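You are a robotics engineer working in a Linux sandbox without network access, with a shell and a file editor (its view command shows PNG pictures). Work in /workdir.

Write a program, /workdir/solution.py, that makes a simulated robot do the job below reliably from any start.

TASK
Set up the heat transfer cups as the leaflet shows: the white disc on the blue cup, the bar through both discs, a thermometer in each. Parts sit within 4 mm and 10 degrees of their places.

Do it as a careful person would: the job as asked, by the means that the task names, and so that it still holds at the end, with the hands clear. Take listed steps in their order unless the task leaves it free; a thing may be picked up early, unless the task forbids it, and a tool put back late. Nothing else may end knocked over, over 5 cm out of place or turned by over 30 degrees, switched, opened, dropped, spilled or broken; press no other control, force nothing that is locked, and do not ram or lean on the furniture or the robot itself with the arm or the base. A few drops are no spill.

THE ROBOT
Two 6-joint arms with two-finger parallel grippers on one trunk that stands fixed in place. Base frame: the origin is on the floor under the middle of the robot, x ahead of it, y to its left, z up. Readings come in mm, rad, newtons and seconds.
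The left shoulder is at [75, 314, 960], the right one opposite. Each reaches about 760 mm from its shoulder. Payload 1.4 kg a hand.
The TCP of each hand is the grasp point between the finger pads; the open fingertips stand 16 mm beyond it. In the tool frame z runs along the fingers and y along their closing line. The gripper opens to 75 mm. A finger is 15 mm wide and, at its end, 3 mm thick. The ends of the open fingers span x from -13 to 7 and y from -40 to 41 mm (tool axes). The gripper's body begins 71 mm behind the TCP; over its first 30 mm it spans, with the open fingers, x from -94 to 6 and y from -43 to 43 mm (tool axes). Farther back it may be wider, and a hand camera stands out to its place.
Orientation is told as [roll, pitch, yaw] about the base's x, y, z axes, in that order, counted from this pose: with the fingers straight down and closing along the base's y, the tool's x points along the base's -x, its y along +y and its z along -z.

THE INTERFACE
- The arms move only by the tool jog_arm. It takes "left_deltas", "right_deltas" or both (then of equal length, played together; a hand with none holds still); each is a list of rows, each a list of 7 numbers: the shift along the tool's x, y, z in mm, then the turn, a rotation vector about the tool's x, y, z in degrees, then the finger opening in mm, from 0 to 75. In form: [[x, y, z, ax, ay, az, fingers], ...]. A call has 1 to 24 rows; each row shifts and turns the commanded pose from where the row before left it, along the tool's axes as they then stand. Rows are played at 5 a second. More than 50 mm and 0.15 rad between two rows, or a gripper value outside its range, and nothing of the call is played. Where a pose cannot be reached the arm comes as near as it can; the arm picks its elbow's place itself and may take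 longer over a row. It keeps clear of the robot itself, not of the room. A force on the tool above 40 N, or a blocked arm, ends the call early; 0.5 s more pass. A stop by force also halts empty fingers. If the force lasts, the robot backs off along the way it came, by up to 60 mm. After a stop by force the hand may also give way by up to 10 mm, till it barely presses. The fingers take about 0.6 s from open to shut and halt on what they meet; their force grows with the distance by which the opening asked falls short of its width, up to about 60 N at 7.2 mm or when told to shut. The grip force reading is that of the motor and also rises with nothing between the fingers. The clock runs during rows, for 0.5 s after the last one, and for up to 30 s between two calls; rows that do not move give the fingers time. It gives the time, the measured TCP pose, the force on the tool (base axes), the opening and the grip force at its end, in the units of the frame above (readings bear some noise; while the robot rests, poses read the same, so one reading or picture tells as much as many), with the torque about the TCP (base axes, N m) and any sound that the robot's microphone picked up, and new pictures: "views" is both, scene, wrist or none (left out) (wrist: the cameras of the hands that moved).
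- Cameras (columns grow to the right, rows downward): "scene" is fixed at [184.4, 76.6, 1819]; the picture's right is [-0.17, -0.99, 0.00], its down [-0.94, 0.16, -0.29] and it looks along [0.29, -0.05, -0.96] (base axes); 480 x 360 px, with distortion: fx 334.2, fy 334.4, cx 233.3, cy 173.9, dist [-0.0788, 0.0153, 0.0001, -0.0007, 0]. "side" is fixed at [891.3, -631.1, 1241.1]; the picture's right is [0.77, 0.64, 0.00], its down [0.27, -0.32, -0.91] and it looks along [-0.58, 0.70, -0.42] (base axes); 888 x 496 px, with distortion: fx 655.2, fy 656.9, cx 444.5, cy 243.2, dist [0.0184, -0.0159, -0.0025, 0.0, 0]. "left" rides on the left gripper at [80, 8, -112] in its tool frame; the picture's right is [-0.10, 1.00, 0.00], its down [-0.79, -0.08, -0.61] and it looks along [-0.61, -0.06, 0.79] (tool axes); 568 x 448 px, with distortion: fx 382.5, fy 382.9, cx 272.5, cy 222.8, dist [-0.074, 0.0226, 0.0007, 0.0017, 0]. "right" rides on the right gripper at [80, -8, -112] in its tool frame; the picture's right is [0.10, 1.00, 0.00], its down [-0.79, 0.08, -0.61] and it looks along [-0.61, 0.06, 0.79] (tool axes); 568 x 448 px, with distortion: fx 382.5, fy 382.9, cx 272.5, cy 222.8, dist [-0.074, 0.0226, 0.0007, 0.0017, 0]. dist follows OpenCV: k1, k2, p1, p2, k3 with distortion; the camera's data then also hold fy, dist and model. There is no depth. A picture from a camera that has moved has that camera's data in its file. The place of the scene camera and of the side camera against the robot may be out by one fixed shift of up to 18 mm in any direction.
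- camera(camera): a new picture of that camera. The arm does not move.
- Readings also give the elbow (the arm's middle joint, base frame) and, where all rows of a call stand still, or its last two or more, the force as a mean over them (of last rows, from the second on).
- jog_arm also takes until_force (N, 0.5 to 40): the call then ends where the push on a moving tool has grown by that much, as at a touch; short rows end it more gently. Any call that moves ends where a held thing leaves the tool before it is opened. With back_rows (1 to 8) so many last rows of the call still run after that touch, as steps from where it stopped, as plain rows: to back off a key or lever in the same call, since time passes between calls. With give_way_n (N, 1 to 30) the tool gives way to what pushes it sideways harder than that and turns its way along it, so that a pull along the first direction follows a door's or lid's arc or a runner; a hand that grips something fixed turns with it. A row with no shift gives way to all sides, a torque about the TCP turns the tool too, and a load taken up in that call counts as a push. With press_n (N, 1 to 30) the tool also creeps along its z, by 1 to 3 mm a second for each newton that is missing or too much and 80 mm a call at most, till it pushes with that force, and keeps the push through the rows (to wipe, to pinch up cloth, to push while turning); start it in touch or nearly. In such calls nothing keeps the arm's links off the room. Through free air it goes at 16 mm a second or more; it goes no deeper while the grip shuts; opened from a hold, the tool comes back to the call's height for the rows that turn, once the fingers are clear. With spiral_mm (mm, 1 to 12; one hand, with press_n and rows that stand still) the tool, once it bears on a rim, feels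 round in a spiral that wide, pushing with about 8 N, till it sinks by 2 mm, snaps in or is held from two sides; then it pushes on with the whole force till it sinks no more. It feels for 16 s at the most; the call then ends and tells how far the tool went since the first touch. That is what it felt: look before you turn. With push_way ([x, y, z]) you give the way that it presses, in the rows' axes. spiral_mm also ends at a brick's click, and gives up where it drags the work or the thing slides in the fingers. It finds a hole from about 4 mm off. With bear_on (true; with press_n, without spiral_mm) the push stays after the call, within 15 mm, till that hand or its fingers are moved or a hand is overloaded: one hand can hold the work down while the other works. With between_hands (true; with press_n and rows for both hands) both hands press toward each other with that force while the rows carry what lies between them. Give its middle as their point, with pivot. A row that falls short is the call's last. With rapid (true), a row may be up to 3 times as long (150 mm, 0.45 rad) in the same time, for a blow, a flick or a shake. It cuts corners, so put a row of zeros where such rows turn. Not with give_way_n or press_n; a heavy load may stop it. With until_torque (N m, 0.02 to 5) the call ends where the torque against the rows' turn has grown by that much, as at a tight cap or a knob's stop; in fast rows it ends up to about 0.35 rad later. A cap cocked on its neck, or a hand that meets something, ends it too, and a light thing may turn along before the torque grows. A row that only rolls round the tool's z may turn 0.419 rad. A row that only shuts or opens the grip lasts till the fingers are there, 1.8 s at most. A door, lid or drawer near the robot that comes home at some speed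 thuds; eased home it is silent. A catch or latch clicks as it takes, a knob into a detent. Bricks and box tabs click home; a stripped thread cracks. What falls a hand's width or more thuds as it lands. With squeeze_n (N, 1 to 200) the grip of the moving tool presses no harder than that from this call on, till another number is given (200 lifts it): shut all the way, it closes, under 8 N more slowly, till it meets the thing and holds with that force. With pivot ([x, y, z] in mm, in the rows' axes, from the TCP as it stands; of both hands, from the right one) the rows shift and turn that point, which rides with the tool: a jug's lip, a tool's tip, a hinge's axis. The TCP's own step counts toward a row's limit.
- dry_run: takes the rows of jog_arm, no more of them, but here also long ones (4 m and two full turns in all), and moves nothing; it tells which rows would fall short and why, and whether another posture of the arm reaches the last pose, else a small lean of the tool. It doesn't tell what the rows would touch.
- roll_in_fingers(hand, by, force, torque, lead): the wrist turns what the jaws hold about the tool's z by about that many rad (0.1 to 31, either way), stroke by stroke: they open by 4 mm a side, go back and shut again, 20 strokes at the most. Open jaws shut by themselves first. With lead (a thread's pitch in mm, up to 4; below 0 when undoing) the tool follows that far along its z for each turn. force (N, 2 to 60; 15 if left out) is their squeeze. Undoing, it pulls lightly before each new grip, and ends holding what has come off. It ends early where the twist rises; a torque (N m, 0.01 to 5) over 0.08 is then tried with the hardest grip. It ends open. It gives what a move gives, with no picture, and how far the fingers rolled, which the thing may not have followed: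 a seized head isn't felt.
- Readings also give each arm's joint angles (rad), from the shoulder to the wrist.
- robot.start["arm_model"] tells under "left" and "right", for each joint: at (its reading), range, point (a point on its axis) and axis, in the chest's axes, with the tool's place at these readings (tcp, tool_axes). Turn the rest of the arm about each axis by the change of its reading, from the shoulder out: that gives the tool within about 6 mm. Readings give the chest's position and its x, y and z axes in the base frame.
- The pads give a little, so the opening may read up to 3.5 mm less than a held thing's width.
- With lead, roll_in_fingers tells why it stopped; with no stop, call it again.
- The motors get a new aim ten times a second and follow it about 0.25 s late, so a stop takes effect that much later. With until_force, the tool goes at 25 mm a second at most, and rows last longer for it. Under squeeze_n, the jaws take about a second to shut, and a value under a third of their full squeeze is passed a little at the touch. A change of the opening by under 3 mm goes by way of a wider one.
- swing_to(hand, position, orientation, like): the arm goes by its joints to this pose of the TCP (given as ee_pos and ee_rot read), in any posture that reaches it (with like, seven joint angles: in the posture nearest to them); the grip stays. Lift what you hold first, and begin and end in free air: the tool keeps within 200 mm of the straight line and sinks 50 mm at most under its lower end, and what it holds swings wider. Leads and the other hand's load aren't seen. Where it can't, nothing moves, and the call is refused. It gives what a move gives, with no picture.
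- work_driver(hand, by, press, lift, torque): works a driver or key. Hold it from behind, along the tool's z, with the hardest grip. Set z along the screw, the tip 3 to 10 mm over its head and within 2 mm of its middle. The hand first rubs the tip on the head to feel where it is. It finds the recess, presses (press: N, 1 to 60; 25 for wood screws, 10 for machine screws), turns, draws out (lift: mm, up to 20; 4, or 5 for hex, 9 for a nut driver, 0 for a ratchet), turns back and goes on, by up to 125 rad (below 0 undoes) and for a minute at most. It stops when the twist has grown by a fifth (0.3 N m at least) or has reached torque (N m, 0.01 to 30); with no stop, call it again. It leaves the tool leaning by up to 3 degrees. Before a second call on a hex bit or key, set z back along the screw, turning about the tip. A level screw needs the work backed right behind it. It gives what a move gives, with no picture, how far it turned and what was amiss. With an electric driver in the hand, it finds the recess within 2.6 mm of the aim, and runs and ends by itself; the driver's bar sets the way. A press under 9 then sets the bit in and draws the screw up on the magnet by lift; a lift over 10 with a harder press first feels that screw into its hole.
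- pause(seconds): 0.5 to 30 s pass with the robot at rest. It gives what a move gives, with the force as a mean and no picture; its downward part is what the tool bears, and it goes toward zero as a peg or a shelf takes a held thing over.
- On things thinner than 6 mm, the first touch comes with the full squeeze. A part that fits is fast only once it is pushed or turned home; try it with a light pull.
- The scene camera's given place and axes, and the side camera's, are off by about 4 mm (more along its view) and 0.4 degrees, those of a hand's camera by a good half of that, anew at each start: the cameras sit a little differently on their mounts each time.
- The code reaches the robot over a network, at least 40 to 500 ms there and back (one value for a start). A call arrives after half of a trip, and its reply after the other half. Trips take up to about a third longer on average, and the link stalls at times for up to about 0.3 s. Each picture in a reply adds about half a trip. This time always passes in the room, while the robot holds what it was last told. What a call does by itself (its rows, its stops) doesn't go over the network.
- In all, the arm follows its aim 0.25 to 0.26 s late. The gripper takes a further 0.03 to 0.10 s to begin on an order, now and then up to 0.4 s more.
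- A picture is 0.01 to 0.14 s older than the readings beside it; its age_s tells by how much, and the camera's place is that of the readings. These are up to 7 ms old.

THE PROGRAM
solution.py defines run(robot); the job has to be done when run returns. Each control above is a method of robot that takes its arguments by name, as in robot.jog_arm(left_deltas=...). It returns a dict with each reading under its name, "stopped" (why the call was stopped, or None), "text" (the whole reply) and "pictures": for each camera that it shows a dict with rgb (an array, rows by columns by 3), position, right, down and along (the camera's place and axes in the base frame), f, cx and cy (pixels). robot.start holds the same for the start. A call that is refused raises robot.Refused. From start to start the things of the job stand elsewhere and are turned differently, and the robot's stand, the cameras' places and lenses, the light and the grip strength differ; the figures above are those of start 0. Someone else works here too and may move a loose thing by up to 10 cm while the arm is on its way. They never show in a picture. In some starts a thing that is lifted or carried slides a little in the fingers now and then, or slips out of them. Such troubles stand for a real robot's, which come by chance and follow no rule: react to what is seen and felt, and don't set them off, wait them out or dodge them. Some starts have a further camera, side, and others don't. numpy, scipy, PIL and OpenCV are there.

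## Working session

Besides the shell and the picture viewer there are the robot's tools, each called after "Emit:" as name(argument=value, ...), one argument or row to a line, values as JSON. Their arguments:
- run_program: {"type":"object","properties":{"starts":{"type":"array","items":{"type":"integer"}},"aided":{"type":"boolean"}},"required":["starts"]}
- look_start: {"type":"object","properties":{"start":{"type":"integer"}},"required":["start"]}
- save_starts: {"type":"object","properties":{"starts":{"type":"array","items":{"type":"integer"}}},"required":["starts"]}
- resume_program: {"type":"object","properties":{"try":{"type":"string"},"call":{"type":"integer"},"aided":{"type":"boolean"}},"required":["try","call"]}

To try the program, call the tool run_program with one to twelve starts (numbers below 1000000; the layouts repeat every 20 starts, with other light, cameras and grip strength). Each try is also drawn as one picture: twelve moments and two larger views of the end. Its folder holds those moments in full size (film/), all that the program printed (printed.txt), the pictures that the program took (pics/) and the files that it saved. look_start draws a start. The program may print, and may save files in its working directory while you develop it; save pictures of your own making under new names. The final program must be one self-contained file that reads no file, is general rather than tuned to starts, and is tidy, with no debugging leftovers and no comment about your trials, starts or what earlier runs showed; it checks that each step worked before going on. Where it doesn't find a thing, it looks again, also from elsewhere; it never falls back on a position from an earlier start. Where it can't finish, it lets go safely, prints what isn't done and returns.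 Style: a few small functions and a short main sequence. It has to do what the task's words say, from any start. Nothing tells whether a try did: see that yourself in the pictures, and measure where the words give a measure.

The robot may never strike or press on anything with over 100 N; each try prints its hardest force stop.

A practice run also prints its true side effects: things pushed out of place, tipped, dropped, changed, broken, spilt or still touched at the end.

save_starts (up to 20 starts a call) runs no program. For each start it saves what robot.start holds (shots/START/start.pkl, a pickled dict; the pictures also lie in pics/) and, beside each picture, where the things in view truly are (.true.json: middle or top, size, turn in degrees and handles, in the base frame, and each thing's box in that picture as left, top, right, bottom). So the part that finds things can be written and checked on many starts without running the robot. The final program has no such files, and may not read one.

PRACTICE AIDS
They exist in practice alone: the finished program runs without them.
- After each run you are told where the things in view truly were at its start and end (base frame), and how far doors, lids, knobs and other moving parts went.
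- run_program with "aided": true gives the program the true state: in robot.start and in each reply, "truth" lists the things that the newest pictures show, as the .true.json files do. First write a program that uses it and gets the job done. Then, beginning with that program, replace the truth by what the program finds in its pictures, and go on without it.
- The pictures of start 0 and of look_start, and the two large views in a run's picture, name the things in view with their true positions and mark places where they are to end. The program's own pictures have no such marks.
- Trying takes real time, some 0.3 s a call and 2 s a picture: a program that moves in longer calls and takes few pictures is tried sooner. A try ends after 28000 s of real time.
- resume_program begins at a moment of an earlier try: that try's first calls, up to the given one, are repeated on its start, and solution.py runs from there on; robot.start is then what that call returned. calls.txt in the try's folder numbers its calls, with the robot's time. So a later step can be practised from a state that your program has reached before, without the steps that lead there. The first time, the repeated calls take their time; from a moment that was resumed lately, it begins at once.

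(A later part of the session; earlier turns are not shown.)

```bash
cd /workdir && cat src/f_survey.py src/g_room.py src/h_arm.py
```

```text
# ---------------------------------------------------------------- finding things by colour

def ring(radius, height, count=12):
    return radius * circle(Z, count + 0.5, 2 * np.pi) + height * Z


def patch(xs, ys, height):
    return np.array([(x, y, height) for x in xs for y in ys], float)


def border(half_x, half_y, height):
    return np.vstack([patch(np.linspace(-0.8, 0.8, 5) * half_x, (-half_y, half_y), height),
                      patch((-half_x, half_x), np.linspace(-0.7, 0.7, 4) * half_y, height)])


def leaflet_face(xs, shares):
    return np.array([(x, -96 + 190 * share, 265 * share) for x in xs for share in shares])


# Ranges of log brightness and of log red over blue, both against the table top.
TONES = {"table": (-0.4, 0.18, -0.12, 0.15), "wood": (-0.45, 0.5, 0.6, 1.3), "white": (0.3, 2, -0.15, 0.3),
         "black": (-5, -0.85, -0.35, 0.3), "blue": (-1.2, 0.2, -4, -0.45), "rim": (0.1, 1, -0.35, -0.02),
         "pale": (0.15, 2, -0.02, 0.3), "shade": (-1.6, -0.3, -0.4, 0.3), "dim": (-1.6, 0, -0.6, 0.3),
         "well": (-0.7, 0.1, 0.6, 1.4)}
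# For each kind: the turn after which it looks the same again, and groups of points with their tone.
COLOURS = {
    "leaflet": (2 * np.pi, [(leaflet_face(np.linspace(-195, 195, 9), (0.03, 0.45, 0.85)), "white"),
                            (leaflet_face((-203, 203), np.linspace(0.1, 0.95, 6)), "white"),
                            (patch(np.linspace(-200, 200, 9), [-112], 0), "table"),
                            (leaflet_face((-226, 226), np.linspace(0.05, 0.6, 5)), "table")]),
    "holder": (np.pi, [(border(102, 40, 25), "wood"), (patch((-65, -55, -45, 45, 55, 65), (-10, 10), 20), "well"),
                       (border(124, 62, 10), "table")]),
    "stand": (np.pi, [(border(56, 22, 30), "wood"), (patch((-22, -11, 0, 11, 22), (-5, 5), 125), "white"),
                      (border(76, 42, 15), "table")]),
    "block": (np.pi, [(border(22, 49, 45), "wood"), (patch([0], (-12, 0, 12), 45), "wood"), (border(46, 73, 25), "table")]),
    "blue cup": (0, [(ring(23, 70), "blue"), (ring(19, 25), "blue"), (ring(8, 75), "dim"), (ring(46, 40), "table")]),
    "white disc": (0, [(ring(22, 20), "white"), (ring(40, 15), "table")]),
    "black disc": (0, [(ring(22, 20), "black"), (ring(8, 20), "black"), (ring(42, 15), "table")]),
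    "sleeve": (0, [(ring(27.5, 60), "rim"), (ring(15, 60), "shade"), (ring(48, 35), "table")]),
    "white cup": (0, [(ring(22.5, 75), "pale"), (ring(9, 75), "dim"), (ring(46, 40), "table")]),
}
ENOUGH = {"blue cup": 0.7, "sleeve": 1.09, "white cup": 1.05, "white disc": 1.1}
CELL = 2.5
AREA = np.arange(40, 1100, CELL), np.arange(-800, 850, CELL)


class Plan:
    """A picture seen as maps of the table top, one for each height and tone."""

    def __init__(self, picture):
        self.picture, self.layers, self.maps = picture, {}, {}
        rgb = np.log(cv2.GaussianBlur(picture.rgb, (0, 0), 0.5) + 6)
        self.tones = np.dstack([rgb.mean(2), rgb[..., 0] - rgb[..., 2]])
        self.tones[picture.covered] = np.nan
        middle = self.layer(0)[70:260, 150:500].reshape(-1, 2)
        counts, *bins = np.histogram2d(*middle[np.isfinite(middle[:, 0])].T, (np.arange(4, 5.6, 0.04), np.arange(-0.5, 0.5, 0.02)))
        peak = np.unravel_index(cv2.GaussianBlur(counts, (0, 0), 1.5).argmax(), counts.shape)
        self.table = np.array([edges[i:i + 2].mean() for edges, i in zip(bins, peak)], np.float32)

    def layer(self, height):
        if height not in self.layers:
            grid = np.stack(np.broadcast_arrays(AREA[0][::4, None], AREA[1][::4], TABLE + height), -1)
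            pixels = self.picture.project(apply(inv(self.picture.camera.pose()), grid)).astype(np.float32)
            pixels = cv2.warpAffine(pixels, 4.0 * np.eye(2, 3), (len(AREA[1]), len(AREA[0])), borderMode=cv2.BORDER_REPLICATE)
            self.layers[height] = cv2.remap(self.tones, pixels, None, cv2.INTER_LINEAR, borderValue=(np.nan,) * 4)
        return self.layers[height]

    def tone_map(self, tone, height):
        if (tone, height) not in self.maps:
            values, limits = np.moveaxis(self.layer(height) - self.table, 2, 0), np.reshape(TONES[tone], (2, 2)).tolist()
            outside = sum(((v - v.clip(*limit)) / soft) ** 2 for v, limit, soft in zip(values, limits, (0.12, 0.08)))
            self.maps[tone, height] = np.pad(np.nan_to_num(np.exp(-outside), nan=0.35), 120, constant_values=0.35)
        return self.maps[tone, height]

    def scores(self, groups, turn):
        rows, columns, total = len(AREA[0]), len(AREA[1]), 1.0
        for points, tone in groups:
            cells = np.round(points @ turn.T / (CELL, CELL, 5)).astype(int) + (120, 120, 0)
            fit = sum(self.tone_map(tone, 5 * z)[x:x + rows, y:y + columns] for x, y, z in cells) / len(cells)
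            total = total * (0.1 + 0.9 * fit)
        return total ** (1 / len(groups))

    def candidates(self, kind, count=5):
        """The best places for a kind of thing, as (score, pose)."""
        period, groups = COLOURS[kind]
        yaws = np.arange(0, period or 0.01, 6 * DEG)
        best, which = 0.0, 0
        for i, yaw in enumerate(yaws):
            score = self.scores(groups, about(Z, yaw))
            best, which = np.maximum(best, score), np.where(score > best, i, which)
        found = []
        for _ in range(count):
            x, y = np.unravel_index(best.argmax(), best.shape)
            found.append((best[x, y], upright(AREA[0][x], AREA[1][y], TABLE, yaws[which[x, y]])))
            best[max(x - 18, 0):x + 19, max(y - 18, 0):y + 19] = 0
        return found


NOWHERE = upright(0, 0, -3000)


def standing(shift, turn):
    """The doubt about a thing that stands flat."""
    return spread((shift, shift, 0.3), (0.1, 0.1, turn))


def spot(world, picture, thing):
    """Looks for a thing all over a picture, by its colours and then its edges."""
    sigma, trials = standing(60, 10 if COLOURS[thing.kind][0] else 0), []
    world.settle(thing, None, NOWHERE, sigma)
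    others = world.solids()
    for score, place in Plan(picture).candidates(thing.kind):
        if score > 0.45 and distance(place[:3, 3] + 10 * Z, others) > 15:
            thing.local = place
            match = Match(world, picture, [thing]).refine((4, 3, 2, 2))
            trials.append((score + 0.6 * match.worth(), place, match))
            dev("trial", thing, score, match)
    score, place, match = max(trials, key=lambda trial: trial[0], default=(0, NOWHERE, None))
    found = score > ENOUGH.get(thing.kind, 1.0)
    thing.local = place if found else NOWHERE
    if found:
        world.accept(match)
        world.loosen(thing, sigma / 25)
        picture.cover(thing.solids())
    return found


# ---------------------------------------------------------------- the room that an arm needs

# Balls that fill an arm, as link, x, y, z and radius; those of a finger are counted from its pad.
ARM_BALLS = np.array([(1, 0, 0, 150, 36), (1, 0, 0, 205, 38), (1, 0, 0, 264, 48)]
                     + [(2, x, 0, 60, 42) for x in (0, 60, 120, 180, 245)]
                     + [(3, 35, 0, 15, 42), (3, 74, 0, 55, 48), (4, 10, 0, 0, 42), (6, 80, 0, -112, 24), (6, 45, 0, -120, 14)])
PALM_BALLS = np.array([(6, -44, 0, -120, 40)] + [(6, x, y, -84, 25) for x in (-74, -44, -14) for y in (-32, 0, 32)])
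FINGER_BALLS = np.array([(6, -9, 2, 12, 4), (6, 3, 2, 12, 4), (6, -8, 3, 1, 7), (6, 2, 3, 1, 7), (6, -6, 6, -15, 14),
                         (6, -10, 10, -36, 19), (6, -35, 8, -48, 18), (6, -8, 12, -60, 19), (6, -55, 8, -60, 17), (6, -82, 6, -62, 14)])
STAND_SOLIDS = solids_of([Box((-140, -435, 780), (166, 435, 858)), Tube((-60, 0, 850), (-60, 0, 1800), 35)]
                         + [Tube(base - 110 * Z, base + 35 * Z, 45) for base in BASES.values()])
BALL_FACES = unit(np.array([n for n in np.indices((3, 3, 3)).reshape(3, -1).T - 1.0 if 1 <= n @ n <= 2]))


def skin(parts):
    """Points spread over the outside of a thing."""
    halves = [np.split(part.corners, 2) for part in parts if part.corners is not None]
    return np.vstack([np.linspace(low, high, 2 + int(np.linalg.norm(high[0] - low[0]) / 30))[:, ::1 + len(low) // 8].reshape(-1, 3)
                      for low, high in halves])


def balls_of(opening, load=()):
    """The balls of a whole arm; load: points of what it holds, in the tool's frame."""
    fingers = [(FINGER_BALLS + (0, 0, opening / 2, 0, 0)) * (1, 1, sign, 1, 1) for sign in (1, -1)]
    return np.vstack([ARM_BALLS, PALM_BALLS, *fingers] + [(6, *point, 0) for point in load])


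def ball_centres(side, angles, balls):
    frames = np.stack(links(side, angles), -3)[..., balls[:, 0].astype(int), :3, :]
    return np.einsum("...bij,bj->...bi", frames[..., :3], balls[:, 1:4]) + frames[..., 3]


def arm_solids(side, angles, opening):
    reach = ball_centres(side, angles, ARM_BALLS) @ BALL_FACES.T + ARM_BALLS[:, 4:]
    planes = np.dstack([np.broadcast_to(BALL_FACES, reach.shape + (3,)), -reach])
    return np.concatenate([moved_solids(forward(side, angles), hand_solids(opening)), planes])


def distance(points, solids):
    """How far points are at least from the nearest of the solids."""
    columns = np.c_[points.reshape(-1, 3), np.ones(points.size // 3)].T.astype(np.float32)
    gaps = np.full(columns.shape[1], 1e3, np.float32)
    for solid in solids.astype(np.float32):
        np.minimum(gaps, (solid @ columns).max(0), out=gaps)
    return gaps.reshape(points.shape[:-1])


def clearance(side, angles, balls, solids):
    """The least gap between the arm and the table or the solids, for each posture."""
    centres = ball_centres(side, angles, balls)
    return (np.minimum(distance(centres, solids), centres[..., 2] - TABLE) - balls[:, 4]).min(-1)


def strain(angles):
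    """A cost that grows near the joints' limits and is infinite beyond them."""
    room, elbow = slack(angles), np.nan_to_num(angles[..., 2])
    cost = (np.maximum(0.4 - room, 0) / 0.2) ** 2 + (np.maximum(1 - elbow, 0) / 0.4) ** 2 + (np.maximum(elbow - 2.3, 0) / 0.2) ** 2
    return np.where(room > 0.07, cost, np.inf)


def bent_paths(start, goal, bends, count):
    """Joint paths with two arches added to the straight one; they are slow at both ends."""
    share = (1 - np.cos(np.linspace(0, np.pi, count)))[:, None] / 2
    arch = np.sin(np.pi * share) ** 0.8
    return start + share * (goal - start) + arch * ((1 - share) * bends[..., None, 0, :] + share * bends[..., None, 1, :])


def find_path(side, start, goal, balls, solids, rng):
    """A short joint path that keeps well clear, by narrowing down random arches."""
    mean, sigma = np.zeros((2, 6)), np.array([0.25, 0.35, 0.35, 0.35, 0.25, 0.25]) * np.ones((2, 1))
    least = min(20, clearance(side, np.array([start, goal]), balls, solids).min()) - 4
    best, margin = mean, min(0.06, slack(start), slack(goal)) - 1e-6
    for turn in range(12):
        bends = np.concatenate([[best], mean + sigma * rng.normal(size=(50 if turn else 0, 2, 6))])
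        paths = bent_paths(start, goal, bends, 22)
        gaps = clearance(side, paths, balls, solids)
        steps = np.linalg.norm(np.diff(paths, axis=1) * (400, 450, 350, 200, 200, 100), axis=2)
        squeeze = (np.maximum(45 - gaps, 0) / 12) ** 2 + 50 * np.maximum(margin - slack(paths), 0)
        costs = (steps * (1 + squeeze[:, 1:] + squeeze[:, :-1])).sum(1) + 200 * np.maximum(least + 3 - gaps, 0).sum(1)
        order = costs.argsort()
        best = bends[order[0]]
        if turn:
            mean, sigma = bends[order[:8]].mean(0), 0.4 * sigma + 0.6 * bends[order[:8]].std(0)
        path = bent_paths(start, goal, best, 60)
        if clearance(side, path, balls, solids).min() >= (least if turn > 2 else 40) and slack(path).min() >= margin:
            return bent_paths(start, goal, best, 4 + int(steps[order[0]].sum() / 22))[1:]
    raise Trouble("no free way for the %s arm" % side)


# ---------------------------------------------------------------- moving an arm

FRICTION = np.array([0.22, 1.25, 0.85, 0.58, 0.5, 0.58]) * DEG
JITTER = np.array([0.08, 0.12, 0.15, 0.13, 0.15, 0.15]) * DEG
JOINT_SETS = np.indices((2,) * 6).reshape(6, -1).T[1:]
PARKING = {side: inverse(side, pose(hand_turn(sign * 80 * DEG, 15 * DEG), (110, sign * 585, 1040))) for side, sign in zip(SIDES, (1, -1))}


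class Arm(Hand):
    """Moves an arm by its joints and learns how far each trails its command in either direction."""

    def __init__(self, world, robot, side):
        super().__init__(world, side, np.full(6, 2.2 * DEG))
        self.world, self.robot, self.reply = world, robot, robot.start
        self.joints = self.command = read_joints(robot.start, side)
        self.lags, self.grip, self.load = np.array([-FRICTION, FRICTION]), 75.0, None
        mount = inv(self.pose()) @ camera_pose(robot.start["pictures"][side])
        self.camera = Frame(world, self, mount, spread(1.7, 0.25))

    def read(self, reply):
        joints = read_joints(reply, self.side)
        travel = np.abs(joints - self.joints)
        drift = 0.12 * np.linalg.norm(travel) + 0.003 * np.minimum(travel / DEG, 1)
        self.world.loosen(self, np.sqrt(drift) * DEG)
        self.reply, self.joints, self.opening = reply, joints, max(reply[self.side + "_opening"], 0)

    def play(self, commands=(), rest=3, **options):
        """Sends joint commands as rows, followed by rows that stand still."""
        stops = np.array([self.command, *commands])
        steps = inv(forward(self.side, stops[:-1])) @ forward(self.side, stops[1:]) if len(commands) else []
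        counts = [1 + int(max(np.linalg.norm(step[:3, 3]) / 44, np.linalg.norm(rotvec(step)) / 0.125)) for step in steps]
        aims = np.vstack([stops[:1]] + [np.linspace(a, b, n + 1)[1:] for a, b, n in zip(stops, stops[1:], counts)] + [stops[-1:]] * rest)
        for first in range(0, len(aims) - 1, 24):
            tools = forward(self.side, aims[first:first + 25])
            steps = inv(tools[:-1]) @ tools[1:]
            rows = np.c_[steps[:, :3, 3], rotvec(steps) / DEG, np.full(len(steps), self.grip)]
            self.read(self.robot.jog_arm(**{self.side + "_deltas": rows.tolist()}, **options))
            self.command = aims[first + len(rows)]
            if self.reply["stopped"] or "as far as the arm can" in self.reply["text"]:
                self.command = self.joints
                raise Trouble("the %s arm stopped: %s" % (self.side, self.reply["stopped"] or "out of reach"))

    def follow(self, path, rest=3, free=True):
        """Follows true joint angles, leading each joint by its friction; free: nothing is touched."""
        lag, at, way, commands = self.command - self.joints, self.joints, np.zeros(6), []
        for goal in np.array(path) - self.offsets:
            moves = np.abs(goal - at) > 0.07 * DEG
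            way, at = np.where(moves, np.sign(goal - at), way), np.where(moves, goal, at)
            lag = np.where(moves, np.where(way > 0, self.lags[1], self.lags[0]), lag)
            commands.append(at + lag)
        self.play(commands, rest)
        if free:
            error = np.abs(way) * np.clip(at - self.joints, -DEG, DEG)
            self.lags = self.lags + error * np.where([way < 0, way > 0], 0.6, 0.3)

    def glide(self, goal, step=10, rest=3, free=True):
        """Moves the tool along a straight line."""
        offset = inv(self.pose()) @ goal
        count = 2 + int(max(np.linalg.norm(offset[:3, 3]), 250 * np.linalg.norm(rotvec(offset))) / step)
        path = inverse(self.side, between(self.pose(), goal, count))
        if slack(path - self.offsets).min() < 0.025:
            raise Trouble("a place is out of the %s arm's reach" % self.side)
        self.follow(path, rest, free)

    def rates(self, frame):
        """The twist that each joint gives to a frame on the tool, in that frame's axes."""
        return adjoint(inv(self.pose() @ frame)) @ joint_twists(self.side, self.angles())

    def trim(self, goal, frame, weights, tolerance, tries):
        """Corrects the pose of a frame on the tool; as joints stick and slip, as few as possible are turned.

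        An error along the shoulder's own arc counts little, for the shoulder alone makes the last approach."""
        for _ in range(tries):
            offset, rates = inv(self.pose() @ frame) @ goal, self.rates(frame)
            arc, upward = unit(weights * rates[:, 1]), np.where(rates[2] < -20, -1, 1)
            metric = (np.eye(6) - 0.72 * np.outer(arc, arc)) * weights
            rates, miss = metric @ rates, metric @ np.r_[offset[:3, 3], rotvec(offset)]
            dev("trim", self, miss)
            if np.linalg.norm(miss) < tolerance:
                return
            sets = rates * JOINT_SETS[:, None]
            turns = np.linalg.solve(sets.swapaxes(1, 2) @ sets + 150 * np.eye(6), (miss @ sets)[..., None])[..., 0]
            best = np.argmin(((turns @ rates.T - miss) ** 2).sum(1) + 0.6 * ((sets * JITTER) ** 2).sum((1, 2)))
            end, run_up = self.angles() + turns[best], 0.6 * DEG * upward * JOINT_SETS[best]
            self.follow([end + run_up, end + run_up, end + run_up / 2, end], rest=1)

    def relax(self):
        """Commands each joint to where it is, so that it neither pushes nor is about to slip."""
        self.play([self.joints + self.lags.mean(0)], rest=0)

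    def balls(self):
        load = apply(self.load.local, skin(SHAPES[self.load.kind])) if self.load else ()
        return balls_of(self.opening, load)

    def travel(self, goal):
        """Goes round all obstacles to these joint angles."""
        solids = self.world.solids(but=[self, self.load])
        self.follow(find_path(self.side, self.angles(), goal, self.balls(), solids, self.world.rng), rest=4)

    def park(self):
        if np.abs(self.angles() - PARKING[self.side]).max() > 0.2:
            self.travel(PARKING[self.side])

    def fingers(self, opening, squeeze=30):
        self.grip = float(min(opening, 75))
        self.play(rest=6, squeeze_n=squeeze)

    def picture(self):
        self.play(rest=1, views="wrist")
        picture = Picture(self.reply["pictures"][self.side], self.camera)
        picture.cover(moved_solids(self.pose(), hand_solids(self.opening)))
        return picture
```

```bash
cd /workdir && cat src/i_look.py src/j_plan.py src/k_hands.py src/m_main.py
```

```text
# ---------------------------------------------------------------- looking

SIGHT = np.array([-0.47, 0, 0.883])
VIEWS = np.array([(azimuth * DEG, dip * DEG, scale) for azimuth in range(0, 360, 12) for dip in (15, 27, 39, 51, 63, 75)
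                  for scale in (1, 1.2, 1.5, 1.9)])
SWEEP = [(450, 250), (450, -250), (300, 0), (600, 0), (280, 420), (280, -380), (620, 380), (650, -330), (480, 560), (480, -540)]


class Bench:
    """The robot and what it knows of the kit."""

    def __init__(self, robot):
        self.robot, self.world = robot, World()
        self.arms = [Arm(self.world, robot, side) for side in SIDES]
        self.scene = Frame(self.world, None, camera_pose(robot.start["pictures"]["scene"]), spread(9, 0.4))
        self.table = Frame(self.world, None, upright(0, 0, TABLE), np.zeros(6))
        kinds = ("leaflet", "holder", "stand", "block", "blue cup", "white disc", "black disc", "sleeve", "sleeve", "white cup",
                 "bar", "thermometer", "thermometer")
        self.things = [Frame(self.world, None, NOWHERE, np.zeros(6), kind) for kind in kinds]
        self.holder, self.places, self.turned = self.find("holder")[0], [], set()
        for part, rack, y in zip(self.things[-3:], self.find("stand", "block", "block"), (0, BLOCK_HOLE, -BLOCK_HOLE)):
            self.world.settle(part, rack, NOWHERE @ upright(0, y, RACK_FLOOR), spread((0.8, 0.8, 0.4), (2, 2 * bool(y), 1)))

    def find(self, *kinds):
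        return [thing for kind in kinds for thing in self.things if thing.kind == kind]

    def other(self, arm):
        return self.arms[1 - self.arms.index(arm)]

    def nearest_arm(self, point):
        return min(self.arms, key=lambda arm: np.linalg.norm(point - BASES[arm.side]))

    def around(self, point, radius):
        """The things near a point, the broad and plain ones first."""
        return [thing for thing in self.things if thing.kind != "leaflet" and np.linalg.norm((thing.point() - point)[:2]) < radius]


def vantage(bench, arm, points, span, dip, past=(), cost=lambda azimuth: 0, solids=None):
    """Joint angles from which the hand camera sees the points, about span mm off and dip steep."""
    azimuths, dips, scales = VIEWS.T
    turns = hand_turn(azimuths, np.arccos(-SIGHT[0]) - dips)
    eyes = np.mean(points, axis=0) - span * scales[:, None] * (turns @ SIGHT)
    angles = inverse(arm.side, pose(turns, eyes - turns @ arm.camera.local[:3, 3]))
    costs = strain(angles - arm.offsets) + ((dips - dip) / (22 * DEG)) ** 2 + 3 * (scales - 1) + cost(azimuths)
    fit = np.isfinite(costs)
    angles, eyes, costs = angles[fit], eyes[fit], costs[fit]
    gaps = clearance(arm.side, angles, arm.balls(), bench.world.solids(but=[arm]) if solids is None else solids)
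    costs += np.where(gaps > 24, (np.maximum(55 - gaps, 0) / 15) ** 2, np.inf) + 0.3 * np.abs(angles - arm.angles()).sum(1)
    costs += 12 * hidden(np.array(points), eyes[:, None], bench.world.solids(but=[arm, *past])).mean(1)
    if not np.isfinite(costs).any():
        raise Trouble("the %s hand finds no place to look from" % arm.side)
    return angles[costs.argmin()]


def bearing(arm, point):
    """The direction in which a hand's camera sees a point."""
    sight = point - arm.camera.point()
    return np.arctan2(sight[1], sight[0])


def find_slot(bench, picture, disc):
    """Turns a disc's model until its slot and hole lie on those in the picture."""
    relative = inv(picture.camera.pose()) @ disc.pose()
    edges = np.vstack([rows for part in SHAPES[disc.kind][2:] for rows in part.edges(1000 * Z, 2.0)])
    angles, scores = np.arange(0, 360, 6) * DEG, []
    for angle in angles:
        pixels, normals = picture.outline(moved_edges(relative @ upright(0, 0, 0, angle), edges))
        inner, outer = (cv2.remap(picture.rgb, (pixels + k * normals)[None].astype(np.float32), None, cv2.INTER_LINEAR) for k in (2, -2))
        scores.append(np.tanh(np.log((outer.sum(2) + 9) / (inner.sum(2) + 9)) / 0.25).mean())
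    best, scores = np.argmax(scores), np.array(scores)
    rival = scores[np.abs(wrap(angles - angles[best])) > 35 * DEG].max()
    dev("slot", disc, angles[best], scores[best], rival)
    if scores[best] < rival + 0.04:
        return False
    if disc not in bench.turned or abs(wrap(angles[best])) > 10 * DEG:
        bench.world.turn(disc, angles[best])
        bench.world.loosen(disc, spread(0, (0, 0, 5)))
        bench.turned.add(disc)
    return True


def look(bench, arm, things):
    """Fits things to a new picture of a hand's camera; gives the picture and those that fit."""
    world, picture, seen = bench.world, arm.picture(), []
    dev("before", bench, picture, things)
    for root in sorted({thing.root() for thing in things}, key=bench.things.index):
        found = world.see(picture, [thing for thing in bench.things if thing.root() is root])
        if found and "disc" in root.kind and root.parent is None:
            found = world.see(picture, found) if find_slot(bench, picture, root) else []
        seen += found
    dev("picture", bench, picture)
    return picture, seen


def inspect(bench, arm, thing, cost=lambda azimuth: 0):
    """Takes a hand to see a thing and its neighbours."""
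    height = skin(SHAPES[thing.kind])[:, 2].max()
    points = [thing.point(share * height * Z) for share in (0.3, 0.6, 1)]
    bench.other(arm).park()
    arm.travel(vantage(bench, arm, points, 210 + 0.5 * height, (35 if height > 100 else 55) * DEG, [thing, thing.parent], cost))
    return look(bench, arm, bench.around(thing.point(), 170))


def survey(bench, things):
    """Finds things with the scene camera and, failing that, with the hands' cameras."""
    for arm in bench.arms:
        arm.park()
    for thing in things:
        thing.parent, thing.local = None, NOWHERE
    picture = Picture(bench.robot.camera(camera="scene")["pictures"]["scene"], bench.scene)
    for place in SWEEP + [None]:
        picture.cover(bench.world.solids(but=[picture.camera.parent]))
        things = [thing for thing in things if not spot(bench.world, picture, thing)]
        dev("picture", bench, picture)
        if not things:
            return
        if place:
            point = bench.table.point((*place, 0))
            arm = bench.nearest_arm(point)
            bench.other(arm).park()
            arm.travel(vantage(bench, arm, [point], 420, 60 * DEG))
            picture = look(bench, arm, bench.around(point, 250))[0]
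    raise Trouble("the %s is nowhere to be seen" % things[0].kind)


def locate(bench, arm, thing):
    """Sees a thing from near by; where it is not found, it is looked for anew."""
    base, tried = thing.parent or thing, []
    for attempt in range(5):
        picture, seen = inspect(bench, arm, thing, lambda azimuth: sum(4 * np.cos((azimuth - old) / 2) ** 16 for old in tried))
        if thing in seen:
            return picture
        tried.append(bearing(arm, thing.point()))
        if base not in seen and attempt % 2 == 0:
            survey(bench, [base])
    raise Trouble("the %s is not recognised" % thing.kind)


def read_label(bench):
    """Sees the holder with both hands, and turns its model so that the red label is at -y."""
    holder, votes = bench.holder, []
    faces = [np.array([(x, y, 13) for x in np.linspace(-100, 100, 41)]) for y in (-49, 49)]
    for arm in 2 * bench.arms:
        picture, seen = inspect(bench, arm, holder, lambda azimuth: (1 + len(votes)) * np.cos(azimuth - yaw_of(holder.pose())) ** 2)
        if holder not in seen:
            picture = locate(bench, arm, holder)
        eye = (inv(holder.pose()) @ arm.camera.pose())[:3, 3]
        points = apply(holder.pose(), faces[int(eye[1] > 0)])
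        colours = picture.colours(points[~hidden(points, arm.camera.point(), bench.world.solids(but=[arm, holder]))])
        plain = len(colours) > 8 and abs(eye[1]) > 49 + 0.15 * np.linalg.norm(eye)
        red = plain and np.mean(colours[:, 0] > 2.4 * colours[:, 1]) > 0.25
        dev("label", eye, colours)
        votes.append(plain * (1 + red) * (1 if red == (eye[1] < 0) else -1))
        if len(votes) > 1 and sum(votes):
            return bench.world.turn(holder, np.pi * (sum(votes) < 0))
    raise Trouble("the holder's label cannot be read")


# ---------------------------------------------------------------- choosing a grip

# For each part: the height at which it is held, how deep in the fingers, and its width there.
HOLDS = {"sleeve": (48, 2, 60), "white cup": (68, 10, 49), "blue cup": (68, 10, 49), "white disc": (15, 10, 58),
         "black disc": (15, 10, 58), "bar": (120, 4, 27), "thermometer": (184, 2, 7.3)}
PITCHES = np.array([-45, -30, -15, 0, 8, 16, 24, 32, 40, 48, 56, 64, 72, 80, 88]) * DEG
BAR_LEANS = np.array([(pitch, roll) for pitch in range(-45, 46, 15) for roll in range(-60, 61, 10)]) * DEG
STANDOFF, HOVER = 45, 22


class Seat:
    """Where a part goes: depth mm down openings, each a thing and a point on it; facing: a frame and a turn."""

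    def __init__(self, openings, depth, facing=None):
        self.openings, self.depth, self.facing, self.spin = openings, depth, facing, 0.0
        self.base = openings[0][0]

    def pose(self, height=0.0):
        points = np.array([thing.point(point) for thing, point in self.openings])
        along = points[-1] - points[0]
        yaw = yaw_of(self.facing[0].pose()) + self.facing[1] if self.facing else np.arctan2(along[1], along[0])
        return upright(*points.mean(0) + (height - self.depth) * Z, yaw + self.spin)


def grips(kind):
    """The ways to hold a part, as tool poses in its frame and their costs; the second axis runs round it."""
    height, depth, _ = HOLDS[kind]
    if kind == "bar":
        yaws, (pitches, rolls) = np.array([0, np.pi]), BAR_LEANS.T[..., None]
        costs = (pitches / 0.6) ** 2 + (rolls / 0.5) ** 2
    else:
        yaws, pitches, rolls = np.arange(0, 360, 15) * DEG, PITCHES[:, None], 0.0
        costs = ((pitches - 0.28) / 0.5) ** 2
    return pose(hand_turn(yaws, pitches, rolls), height * Z) @ pose(place=(3, 0, -depth)), costs + 0 * yaws


def open_width(kind):
    return min(75, HOLDS[kind][2] + 26)


def effort(bench, arm, part, place, tools, rise):
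    """The cost of each way to hold a part at a place, to rise with it and to leave it."""
    tools = place @ tools
    angles = inverse(arm.side, np.array([tools, tools @ pose(place=-STANDOFF * Z), shifted(tools, rise * Z)]))
    costs = strain(angles - arm.offsets).max(0)
    fit = np.isfinite(costs)
    own = moved_solids(place, SOLIDS[part.kind][:2 if part.kind == "bar" else 0])
    balls, solids = balls_of(open_width(part.kind)), np.concatenate([bench.world.solids(but=[part, *bench.arms]), own])
    tips = balls[:, 4] < 15
    gaps = np.minimum(clearance(arm.side, angles[:, fit], balls[~tips], solids), 4 * clearance(arm.side, angles[:, fit], balls[tips], solids)).min(0)
    costs[fit] += np.where(gaps > 4, (np.maximum(24 - gaps, 0) / 10) ** 2, np.inf)
    return costs


def rise_of(part):
    """How far a part is lifted to come clear of its rack."""
    return 25 + {"bar": 22, "thermometer": 37}.get(part.kind, 10)


def seat_effort(bench, arm, part, seat, tools):
    seat.spin = 0.0
    costs = effort(bench, arm, part, seat.pose(), tools, seat.depth + HOVER)
    return costs if seat.facing else costs.min(1, keepdims=True)


def free_spots(bench, part):
    """Some empty places on the table, between those where the kit lay."""
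    pairs = np.array(bench.places)[bench.world.rng.integers(len(bench.places), size=(200, 2))]
    spots = pairs[:, 0] + bench.world.rng.random((200, 1)) * (pairs[:, 1] - pairs[:, 0])
    gaps = np.min([distance(spots + height * Z, bench.world.solids(but=[part, *bench.arms])) for height in (15, 90)], axis=0)
    spots = spots[gaps > 62]
    return spots[np.linalg.norm(spots[:, :2] - (380, 0), axis=1).argsort()][:40:4]


def plan_move(bench, part, seat, arms):
    """The arm and grip that take a part to its seat, or else to a stop on the table: (arm, grip, seat)."""
    tools, costs = grips(part.kind)
    taking = {arm: costs + effort(bench, arm, part, part.pose(), tools, rise_of(part)) for arm in arms}
    seating = {arm: seat_effort(bench, arm, part, seat, tools) for arm in bench.arms}
    options = [(taking[arm] + seating[arm], arm, seat) for arm in arms]
    if min(total.min() for total, _, _ in options) > 7 and part.kind not in ("bar", "thermometer"):
        for point in free_spots(bench, part):
            there = {arm: effort(bench, arm, part, upright(*point), tools, 35) for arm in bench.arms}
            for steps in range(0, tools.shape[1], 1 if seat.facing else tools.shape[1]):
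                turned = {arm: np.roll(there[arm], -steps, 1) for arm in bench.arms}
                onward = min((costs + turned[arm] + seating[arm]).min() for arm in bench.arms)
                stop = Seat([(bench.table, point - TABLE * Z)], 0, seat.facing and (bench.table, steps * 15 * DEG))
                options += [(taking[arm] + (turned[arm] if seat.facing else turned[arm].min(1, keepdims=True)) + onward + 5, arm, stop)
                            for arm in arms]
    total, arm, target = min(options, key=lambda option: option[0].min())
    if not np.isfinite(total.min()):
        raise Trouble("the %s is out of reach" % part.kind)
    best = np.unravel_index(total.argmin(), total.shape)
    dev("plan", part, arm, tools[best], total.min(), target is seat)
    return arm, tools[best], target


def choose_spin(bench, arm, part, seat):
    """Picks the turn about the upright in which a held part is best put down."""
    spins = np.radians([0] if seat.facing else [0, 180] if part.kind == "bar" else range(0, 360, 10))
    seat.spin = 0.0
    costs = effort(bench, arm, part, seat.pose(), upright(0, 0, 0, spins) @ inv(part.local), seat.depth + HOVER)
    if not np.isfinite(costs.min()):
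        raise Trouble("the %s cannot be brought to its place" % part.kind)
    turns = inverse(arm.side, seat.pose() @ upright(0, 0, 0, spins) @ inv(part.local))[:, 4:]
    seat.spin = spins[np.nanargmin(costs + (turns ** 2).sum(1))]


# ---------------------------------------------------------------- taking and putting

SEARCH = [(0, 0), (0, 0), (1, 0), (-0.5, 0.9), (-0.5, -0.9), (-2, 0), (1, 1.7), (1, -1.7)]


def home_in(arm, goal, points, tolerance, tries=8):
    """Corrects the tool's pose until these points of it are within tolerance, sideways, of their goal."""
    for _ in range(tries):
        miss = apply(goal, points) - apply(arm.pose(), points)
        if np.linalg.norm(miss * (1, 1, 0.4), axis=1).max() < tolerance:
            return
        arm.glide(goal, step=6, rest=2)


def holds(arm, part):
    return HOLDS[part.kind][2] - 5.5 < arm.opening < HOLDS[part.kind][2] + 5


def take_hold(bench, arm, part):
    """Shuts the fingers, which centre the part and square it up."""
    arm.fingers(0)
    dev("grip", arm, part)
    if not holds(arm, part):
        raise Trouble("the fingers missed the %s" % part.kind)
    held, middle = inv(arm.pose()) @ part.pose(), HOLDS[part.kind][0] * Z
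    axis = held[:3, 0 if part.kind == "bar" else 2]
    turn = rot(np.cross(axis, unit(axis * (1, 0, 1)))) @ held[:3, :3]
    held = pose(turn, apply(held, middle[None])[0] * (1, 0, 1) - turn @ middle)
    bench.world.settle(part, arm, arm.pose() @ held, spread((1.5, 0.7, 1.5), (1, 2.5, 1.5)), pose(turn.T, middle))
    if part.kind == "bar":
        bench.world.loosen(part, spread(0, (5, 0, 0)), pose(place=middle))
    arm.load = part


def pick_up(bench, part, seat):
    """Takes a part from where it stands; gives the arm and the place that it can be brought to."""
    arm = bench.nearest_arm(part.point())
    locate(bench, arm, part)
    arm, grip, target = plan_move(bench, part, seat, bench.arms)
    bench.other(arm).park()
    arm.fingers(open_width(part.kind))
    back = pose(place=-STANDOFF * Z)
    arm.travel(inverse(arm.side, part.pose() @ grip @ back))
    for _ in range(3):
        before = part.pose()
        if part not in look(bench, arm, bench.around(part.point(), 110))[1]:
            raise Trouble("the %s is not where it was" % part.kind)
        if np.linalg.norm(rotvec(inv(before) @ part.pose())) > 15 * DEG:
            raise Trouble("the %s has been turned" % part.kind)
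        if np.linalg.norm((part.pose() @ grip @ back - arm.pose())[:3, 3]) < 6:
            break
        arm.glide(part.pose() @ grip @ back)
    home_in(arm, part.pose() @ grip @ pose(place=-24 * Z), np.zeros((1, 3)), 2, tries=3)
    arm.glide(part.pose() @ grip, step=5)
    home_in(arm, part.pose() @ grip, np.zeros((1, 3)), 1.2, tries=3)
    take_hold(bench, arm, part)
    arm.glide(shifted(arm.pose(), rise_of(part) * Z), step=6)
    return arm, target


def see_load(bench, arm, part, others=()):
    """Checks that a part is still held and finds how it lies in the fingers."""
    axes = pose(part.local[:3, :3].T, HOLDS[part.kind][0] * Z)
    for sigma in (spread((0.7, 0.1, 0.7), (0.2, 1, 0.2)), spread((5, 0.5, 5), (1, 10, 5))):
        if not holds(arm, part):
            raise Trouble("the %s has slipped out of the fingers" % part.kind)
        bench.world.loosen(part, sigma, axes)
        if part in look(bench, arm, [part, *others])[1]:
            return


def watch(bench, arm, part, seat, bearings):
    """Lets the other hand see the part and its seat from a new side."""
    helper, mouth = bench.other(arm), seat.pose(seat.depth)
    points = apply(mouth, np.array([(x, 0, z) for x in ((-LEG, LEG) if part.kind == "bar" else (0,)) for z in (2, 20, 50)]))
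    seated = arm_solids(arm.side, inverse(arm.side, seat.pose() @ inv(part.local)), open_width(part.kind))
    helper.travel(vantage(bench, helper, points, 190, 40 * DEG, [part, seat.base],
                          lambda azimuth: sum(6 * np.cos(azimuth - old) ** 4 for old in bearings[-2:]),
                          np.concatenate([bench.world.solids(but=[helper]), seated])))
    bearings.append(bearing(helper, points[0]))
    return part in look(bench, helper, bench.around(points[0], 135))[1]


def lower(arm, part, seat, aside):
    """Lets a part down step by step until it is held up; gives its height above the seat."""
    height = (part.point() - seat.pose()[:3, 3])[2]
    while height > -12:
        height -= 4 if height > seat.depth - 8 or height < 8 else 8
        arm.glide(shifted(seat.pose(height), aside) @ inv(part.local), step=4, rest=2, free=False)
        reached = (part.point() - seat.pose()[:3, 3])[2]
        dev("lower", arm, part, seat, height)
        if reached > height + 5.5:
            break
    return reached


def let_go(bench, arm, part, base):
    """Opens the fingers without a jerk and draws them back."""
    arm.play([arm.joints])
    place = part.pose()
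    arm.fingers(open_width(part.kind))
    bench.world.settle(part, base, place, spread((1, 1, 2), (1.5, 1.5, 2)))
    arm.load = None
    arm.glide(arm.pose() @ pose(place=-STANDOFF * Z), step=6)


def put_in(bench, arm, part, seat):
    """Brings a held part to its seat and lets it down into it."""
    choose_spin(bench, arm, part, seat)
    arm.travel(inverse(arm.side, seat.pose(seat.depth + HOVER) @ inv(part.local)))
    neighbours = [thing for thing in bench.around(seat.pose()[:3, 3], 135) if thing is not part]
    see_load(bench, arm, part, neighbours)
    tall = part.kind in ("bar", "thermometer")
    feet = np.array([(x, 0, 0) for x in ((-LEG, LEG) if part.kind == "bar" else (-10, 10))])
    bearings = [] if tall else [bearing(arm, part.point())]
    for attempt, (x, y) in enumerate(SEARCH):
        aside = np.array([x, y, 0.0])
        home_in(arm, shifted(seat.pose(seat.depth + 7), aside) @ inv(part.local), apply(part.local, feet), 2, tries=2)
        see_load(bench, arm, part, neighbours)
        for _ in range(2 if tall and attempt == 0 else tall or attempt > 0):
            watch(bench, arm, part, seat, bearings)
        home_in(arm, shifted(seat.pose(seat.depth + 4), aside) @ inv(part.local), apply(part.local, feet), 0.6 if seat.depth else 3)
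        dev("hover", bench, arm, part, seat)
        left = lower(arm, part, seat, aside)
        if left < min(4, 0.5 * seat.depth + 3):
            break
        arm.glide(shifted(arm.pose(), (seat.depth + 7 - left) * Z), step=4, free=False)
    else:
        raise Trouble("the %s does not go in" % part.kind)
    let_go(bench, arm, part, None if seat.base is bench.table else seat.base)
    look(bench, arm, [part, *neighbours])
    dev("placed", bench, part, seat)


def fit_part(bench, part, seat):
    for _ in range(4):
        try:
            arm, target = pick_up(bench, part, seat)
        except Trouble as trouble:
            dev("trouble", trouble)
            continue
        see_load(bench, arm, part)
        put_in(bench, arm, part, target)
        if target is seat:
            return
    raise Trouble("the %s could not be fitted" % part.kind)


# ---------------------------------------------------------------- the job

def steps_of(bench):
    """The leaflet's steps as (part, seat); the cold side is the holder's -x, the hot side its +x."""
    sleeves = sorted(bench.find("sleeve"), key=lambda sleeve: (inv(bench.holder.pose()) @ sleeve.pose())[0, 3])
    cups, discs = bench.find("white cup", "blue cup"), bench.find("black disc", "white disc")
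    right = BASES[bench.nearest_arm(bench.find("block")[0].point()).side]
    sides = sorted((0, 1), key=lambda i: -np.linalg.norm(bench.holder.point(WELLS[i]) - right))
    thermometers = sorted(bench.find("thermometer"), key=lambda thing: np.linalg.norm(thing.point() - right))
    return ([(sleeves[i], Seat([(bench.holder, WELLS[i])], 14)) for i in sides]
            + [(cups[i], Seat([(sleeves[i], 60 * Z)], 54)) for i in sides]
            + [(discs[i], Seat([(cups[i], 75 * Z)], 8.2, (bench.holder, np.pi * i))) for i in sides]
            + [(bench.find("bar")[0], Seat([(disc, SLOT) for disc in discs], 82))]
            + [(thermometer, Seat([(discs[i], HOLE)], 82)) for thermometer, i in zip(thermometers, sides)])


def run(robot):
    bench = Bench(robot)
    survey(bench, bench.things[:-3])
    bench.places = [thing.point() for thing in bench.things[1:-3]]
    read_label(bench)
    for part, seat in steps_of(bench):
        fit_part(bench, part, seat)
    for arm in bench.arms:
        arm.park()
```

```bash
cd /workdir && cat off.py dbg.py t4.py t8.py plan3.py mont.py; ls runs; ls start0/pics
```

```text
"""offline replay of looks"""
import os,sys,glob,json,pickle
from dbg import *
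import core
def load(name):
    class U(pickle.Unpickler):
        def persistent_load(s,p): return None
    return U(open(name,'rb')).load()
MS=[]
def dev(t,*a):
    if t=='fit': a[0].debug=a[1:]
    if t in('match','miss'): a[0].ok=t=='match'; MS.append(a[0])
core.dev=dev
def get(run,n):
    run=glob.glob(f'/workdir/runs/{run:03d}_*')[0]
    b,cam,things=load(f'{run}/b{n:03d}.pkl'); arm=cam.parent
    pic=Picture(arm.reply['pictures'][arm.side],cam); pic.cover(moved_solids(arm.pose(),hand_solids(arm.opening)))
    return b,arm,pic,things
def show(pic,ms,s=2): return draw(pic,ms,s)[::-1,::-1]
def desc(m): return ('' if m.ok else 'NO ')+f'[{m.worth():.2f} s{m.surprise:.0f}] '+', '.join(f'{t.kind} {s/max(n,1):.2f}/{n:.0f}' for t,s,n in zip(m.things,m.scores,m.counts) if n>11)
def relook(b,arm,pic,things):
    MS.clear(); arm.picture=lambda: pic; seen=look(b,arm,things)[1]; del arm.picture
    return [m for m in MS if m.counts.sum()>11]
import pickle,json,glob,time
from core import *
from mont import mont
np.set_printoptions(precision=2,suppress=True,linewidth=170)
KIND={'weighted cup holder':'holder','small sleeve':'sleeve','small white cup':'white cup','small blue cup':'blue cup','small white disc':'white disc','small black disc':'black disc','small wrapped bar':'bar','short thermometer':'thermometer','bar stand':'stand','drilled block':'block','heat transfer leaflet':'leaflet'}
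def true_pose(t): return upright(t['centre'][0],t['centre'][1],t['foot_top_z'][0],t['yaw']*DEG)
def campose(p): return pose(np.array([p['right'],p['down'],p['along']]).T,p['position'])
def ortho(T):
    u,_,v=np.linalg.svd(T[:3,:3]); return pose(u@v,T[:3,3])
def draw(pic,matches,s=2,mask=False):
    im=cv2.resize(pic.rgb[...,::-1].astype(np.uint8),None,fx=s,fy=s,interpolation=cv2.INTER_CUBIC)
    if mask:
        c,_=cv2.findContours(cv2.resize(pic.covered.astype(np.uint8),None,fx=s,fy=s),cv2.RETR_LIST,cv2.CHAIN_APPROX_NONE); cv2.drawContours(im,c,-1,(255,255,0),1)
    for m in matches:
        if not hasattr(m,'debug'): continue
        e,px,n,o,me=m.debug
        for p,oo,mm in zip(px,o,me):
            cv2.circle(im,tuple(np.round((p+.5)*s-.5).astype(int)),1 if s>1 else 0,(0,255,0) if mm>.4 and abs(oo)<1.2 else (0,0,255),-1)
    return im
from dbg import *
import core,tr,sys
def one(i,show=False):
    s=pickle.load(open(f'shots/{i}/start.pkl','rb')); p=s['pictures']['scene']; w=World(); pic=Picture(p,Frame(w,None,camera_pose(p),spread(8,.4)))
    t0=time.time(); T=tr.things(i%20); out=f'{i}'; log=[]
    def dev(t,*a):
        if t=='trial': log.append((a[1],a[2].worth(),a[0].pose(a[2].state)))
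        if t=='fit': a[0].debug=a[1:]
    core.dev=dev
    for h in SIDES: pic.cover(arm_solids(h,read_joints(s,h),75))
    pic.cover(STAND_SOLIDS); ms=[]
    for k in ("leaflet", "holder", "stand", "block", "blue cup", "white disc", "black disc", "sleeve", "sleeve", "white cup"):
        th=Frame(w,None,NOWHERE,np.zeros(6),k); log.clear(); tt=[true_pose(t) for t in T if KIND.get(t['name'])==k]
        f=spot(w,pic,th); d=lambda P:min([np.linalg.norm((P-t)[:2,3]) for t in tt]+[999])
        if f: ms.append(w.fit(pic,th).refine((2,)))
        if k=='leaflet': out+=f' L{max([a+.6*b for a,b,P in log]+[0]):.2f}'; continue
        g=max([(a+.6*b,a,b) for a,b,P in log if d(P)<35]+[(0,0,0)]); b=max([(a+.6*b,a,b) for a,b,P in log if d(P)>=35]+[(0,0,0)])
        out+=f' {k[:2]+k[-3:-2]} {g[1]*100:.0f}+{g[2]*60:.0f}/{b[1]*100:.0f}+{b[2]*60:.0f}'+('!!' if f and d(th.pose())>35 else '' if f else '?')
    print(out,f'{time.time()-t0:.0f}s',flush=True); cv2.imwrite(f'v/s{i}.png',draw(pic,ms,2,True))
for i in map(int,sys.argv[1:]): one(i)
# offline planning check on true layouts
from dbg import *
import core,tr,sys
class R: pass
def bench_of(i):
    r=R(); r.start=pickle.load(open(f'shots/{i}/start.pkl','rb')); b=Bench(r); T=tr.things(i); used=set()
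    pic=Picture(r.start['pictures']['scene'],b.scene); spot(b.world,pic,b.things[0])
    for th in b.things[1:-3]:
        t=[k for k,t in enumerate(T) if KIND.get(t['name'])==th.kind and k not in used][0]; used.add(t); b.world.settle(th,None,true_pose(T[t]),standing(1,1))
    b.places=[t.point() for t in b.things[1:-3]]
    for a in b.arms: a.joints=PARKING[a.side]
    return b
if __name__=='__main__':
  for i in map(int,sys.argv[1:]):
    b=bench_of(i); out=f'{i}'; t0=time.time()
    def dev(t,*a):
        global out
        if t=='plan':
            z=a[2][:3,2]; out+=f' {a[0].kind[:2]}{a[0].kind[-3]}:{a[1].side[0]}{np.degrees(np.arccos(-z[2])):.0f}/{a[3]:.0f}'+('' if a[4] else 'R')
    core.dev=dev
    for part,seat in steps_of(b):
        try:
            for k in range(4):
                arm,g,tg=plan_move(b,part,seat,b.arms); b.world.settle(part,None,tg.pose(),np.zeros(6))
                if tg is seat: break
        except Trouble as e: out+=f' {part.kind}:XX'; b.world.settle(part,None,seat.pose(),np.zeros(6))
    print(out,f'{time.time()-t0:.0f}s',flush=True)
import core
from core import *
import pickle
np.set_printoptions(precision=1,suppress=True,linewidth=170)
def run(robot):
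    w=World(); a=Arm(w,robot,'right'); rng=np.random.default_rng(1); out=[]
    core.dev=lambda t,*x: out.append(np.linalg.norm(x[1]))
    for yaw,pitch,p,L,wy in ((30,25,(380,-120,1060),184,3),(30,25,(380,-120,1060),120,46),(0,40,(560,-250,1080),184,3),(50,10,(300,-150,1000),15,20)):
        T=pose(hand_turn(yaw*DEG,pitch*DEG),p); foot=inv(T)@upright(p[0],p[1],p[2]-L)
        a.follow(np.linspace(a.joints,inverse('right',shifted(T,18*Z)),14)[1:],rest=4)
        for k in range(4):
            G=shifted(T,rng.normal(size=3)*2); a.glide(shifted(G,18*Z),6); a.glide(G,6); out.clear(); a.relax()
            a.trim(G@foot,foot,np.array([1,1,1,25,25,wy]),.7,8)
            p0=(a.pose()@foot)[:3,3]; q=a.angles(); r=a.rates(foot)[:,1]; s0=q[1]; res=[]
            for d in (3.5,7,10.5):
                q=a.angles(); q[1]=s0-d/r[2]; a.follow([q],2,False); m=(a.pose()@foot)[:3,3]-p0; res.append(np.r_[m[:2]-r[:2]/r[2]*m[2],m[2]])
            print(L,np.array(out),*res)
import sys,cv2,numpy as np
def mont(ims,out='v/a.png',cols=3,scale=1):
    ims=[cv2.imread(i) if isinstance(i,str) else i for i in ims]
    if scale!=1: ims=[cv2.resize(i,None,fx=scale,fy=scale,interpolation=cv2.INTER_CUBIC if scale>1 else cv2.INTER_AREA) for i in ims]
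    h=max(i.shape[0] for i in ims); w=max(i.shape[1] for i in ims); cols=min(cols,len(ims)); rows=-(-len(ims)//cols)
    M=np.zeros((rows*h,cols*w,3),np.uint8)
    for k,i in enumerate(ims): M[k//cols*h:k//cols*h+i.shape[0],k%cols*w:k%cols*w+i.shape[1]]=i
    cv2.imwrite(out,M)
if __name__=='__main__': mont(sys.argv[3:],cols=int(sys.argv[1]),scale=float(sys.argv[2]))
002_start5
003_start17
004_start18
005_start38
006_start58
007_start58
008_start58
009_start58
010_start58
011_start58
012_start58
000_left.json
000_left.png
000_right.json
000_right.png
000_scene.json
000_scene.png
000_side.json
000_side.png
```

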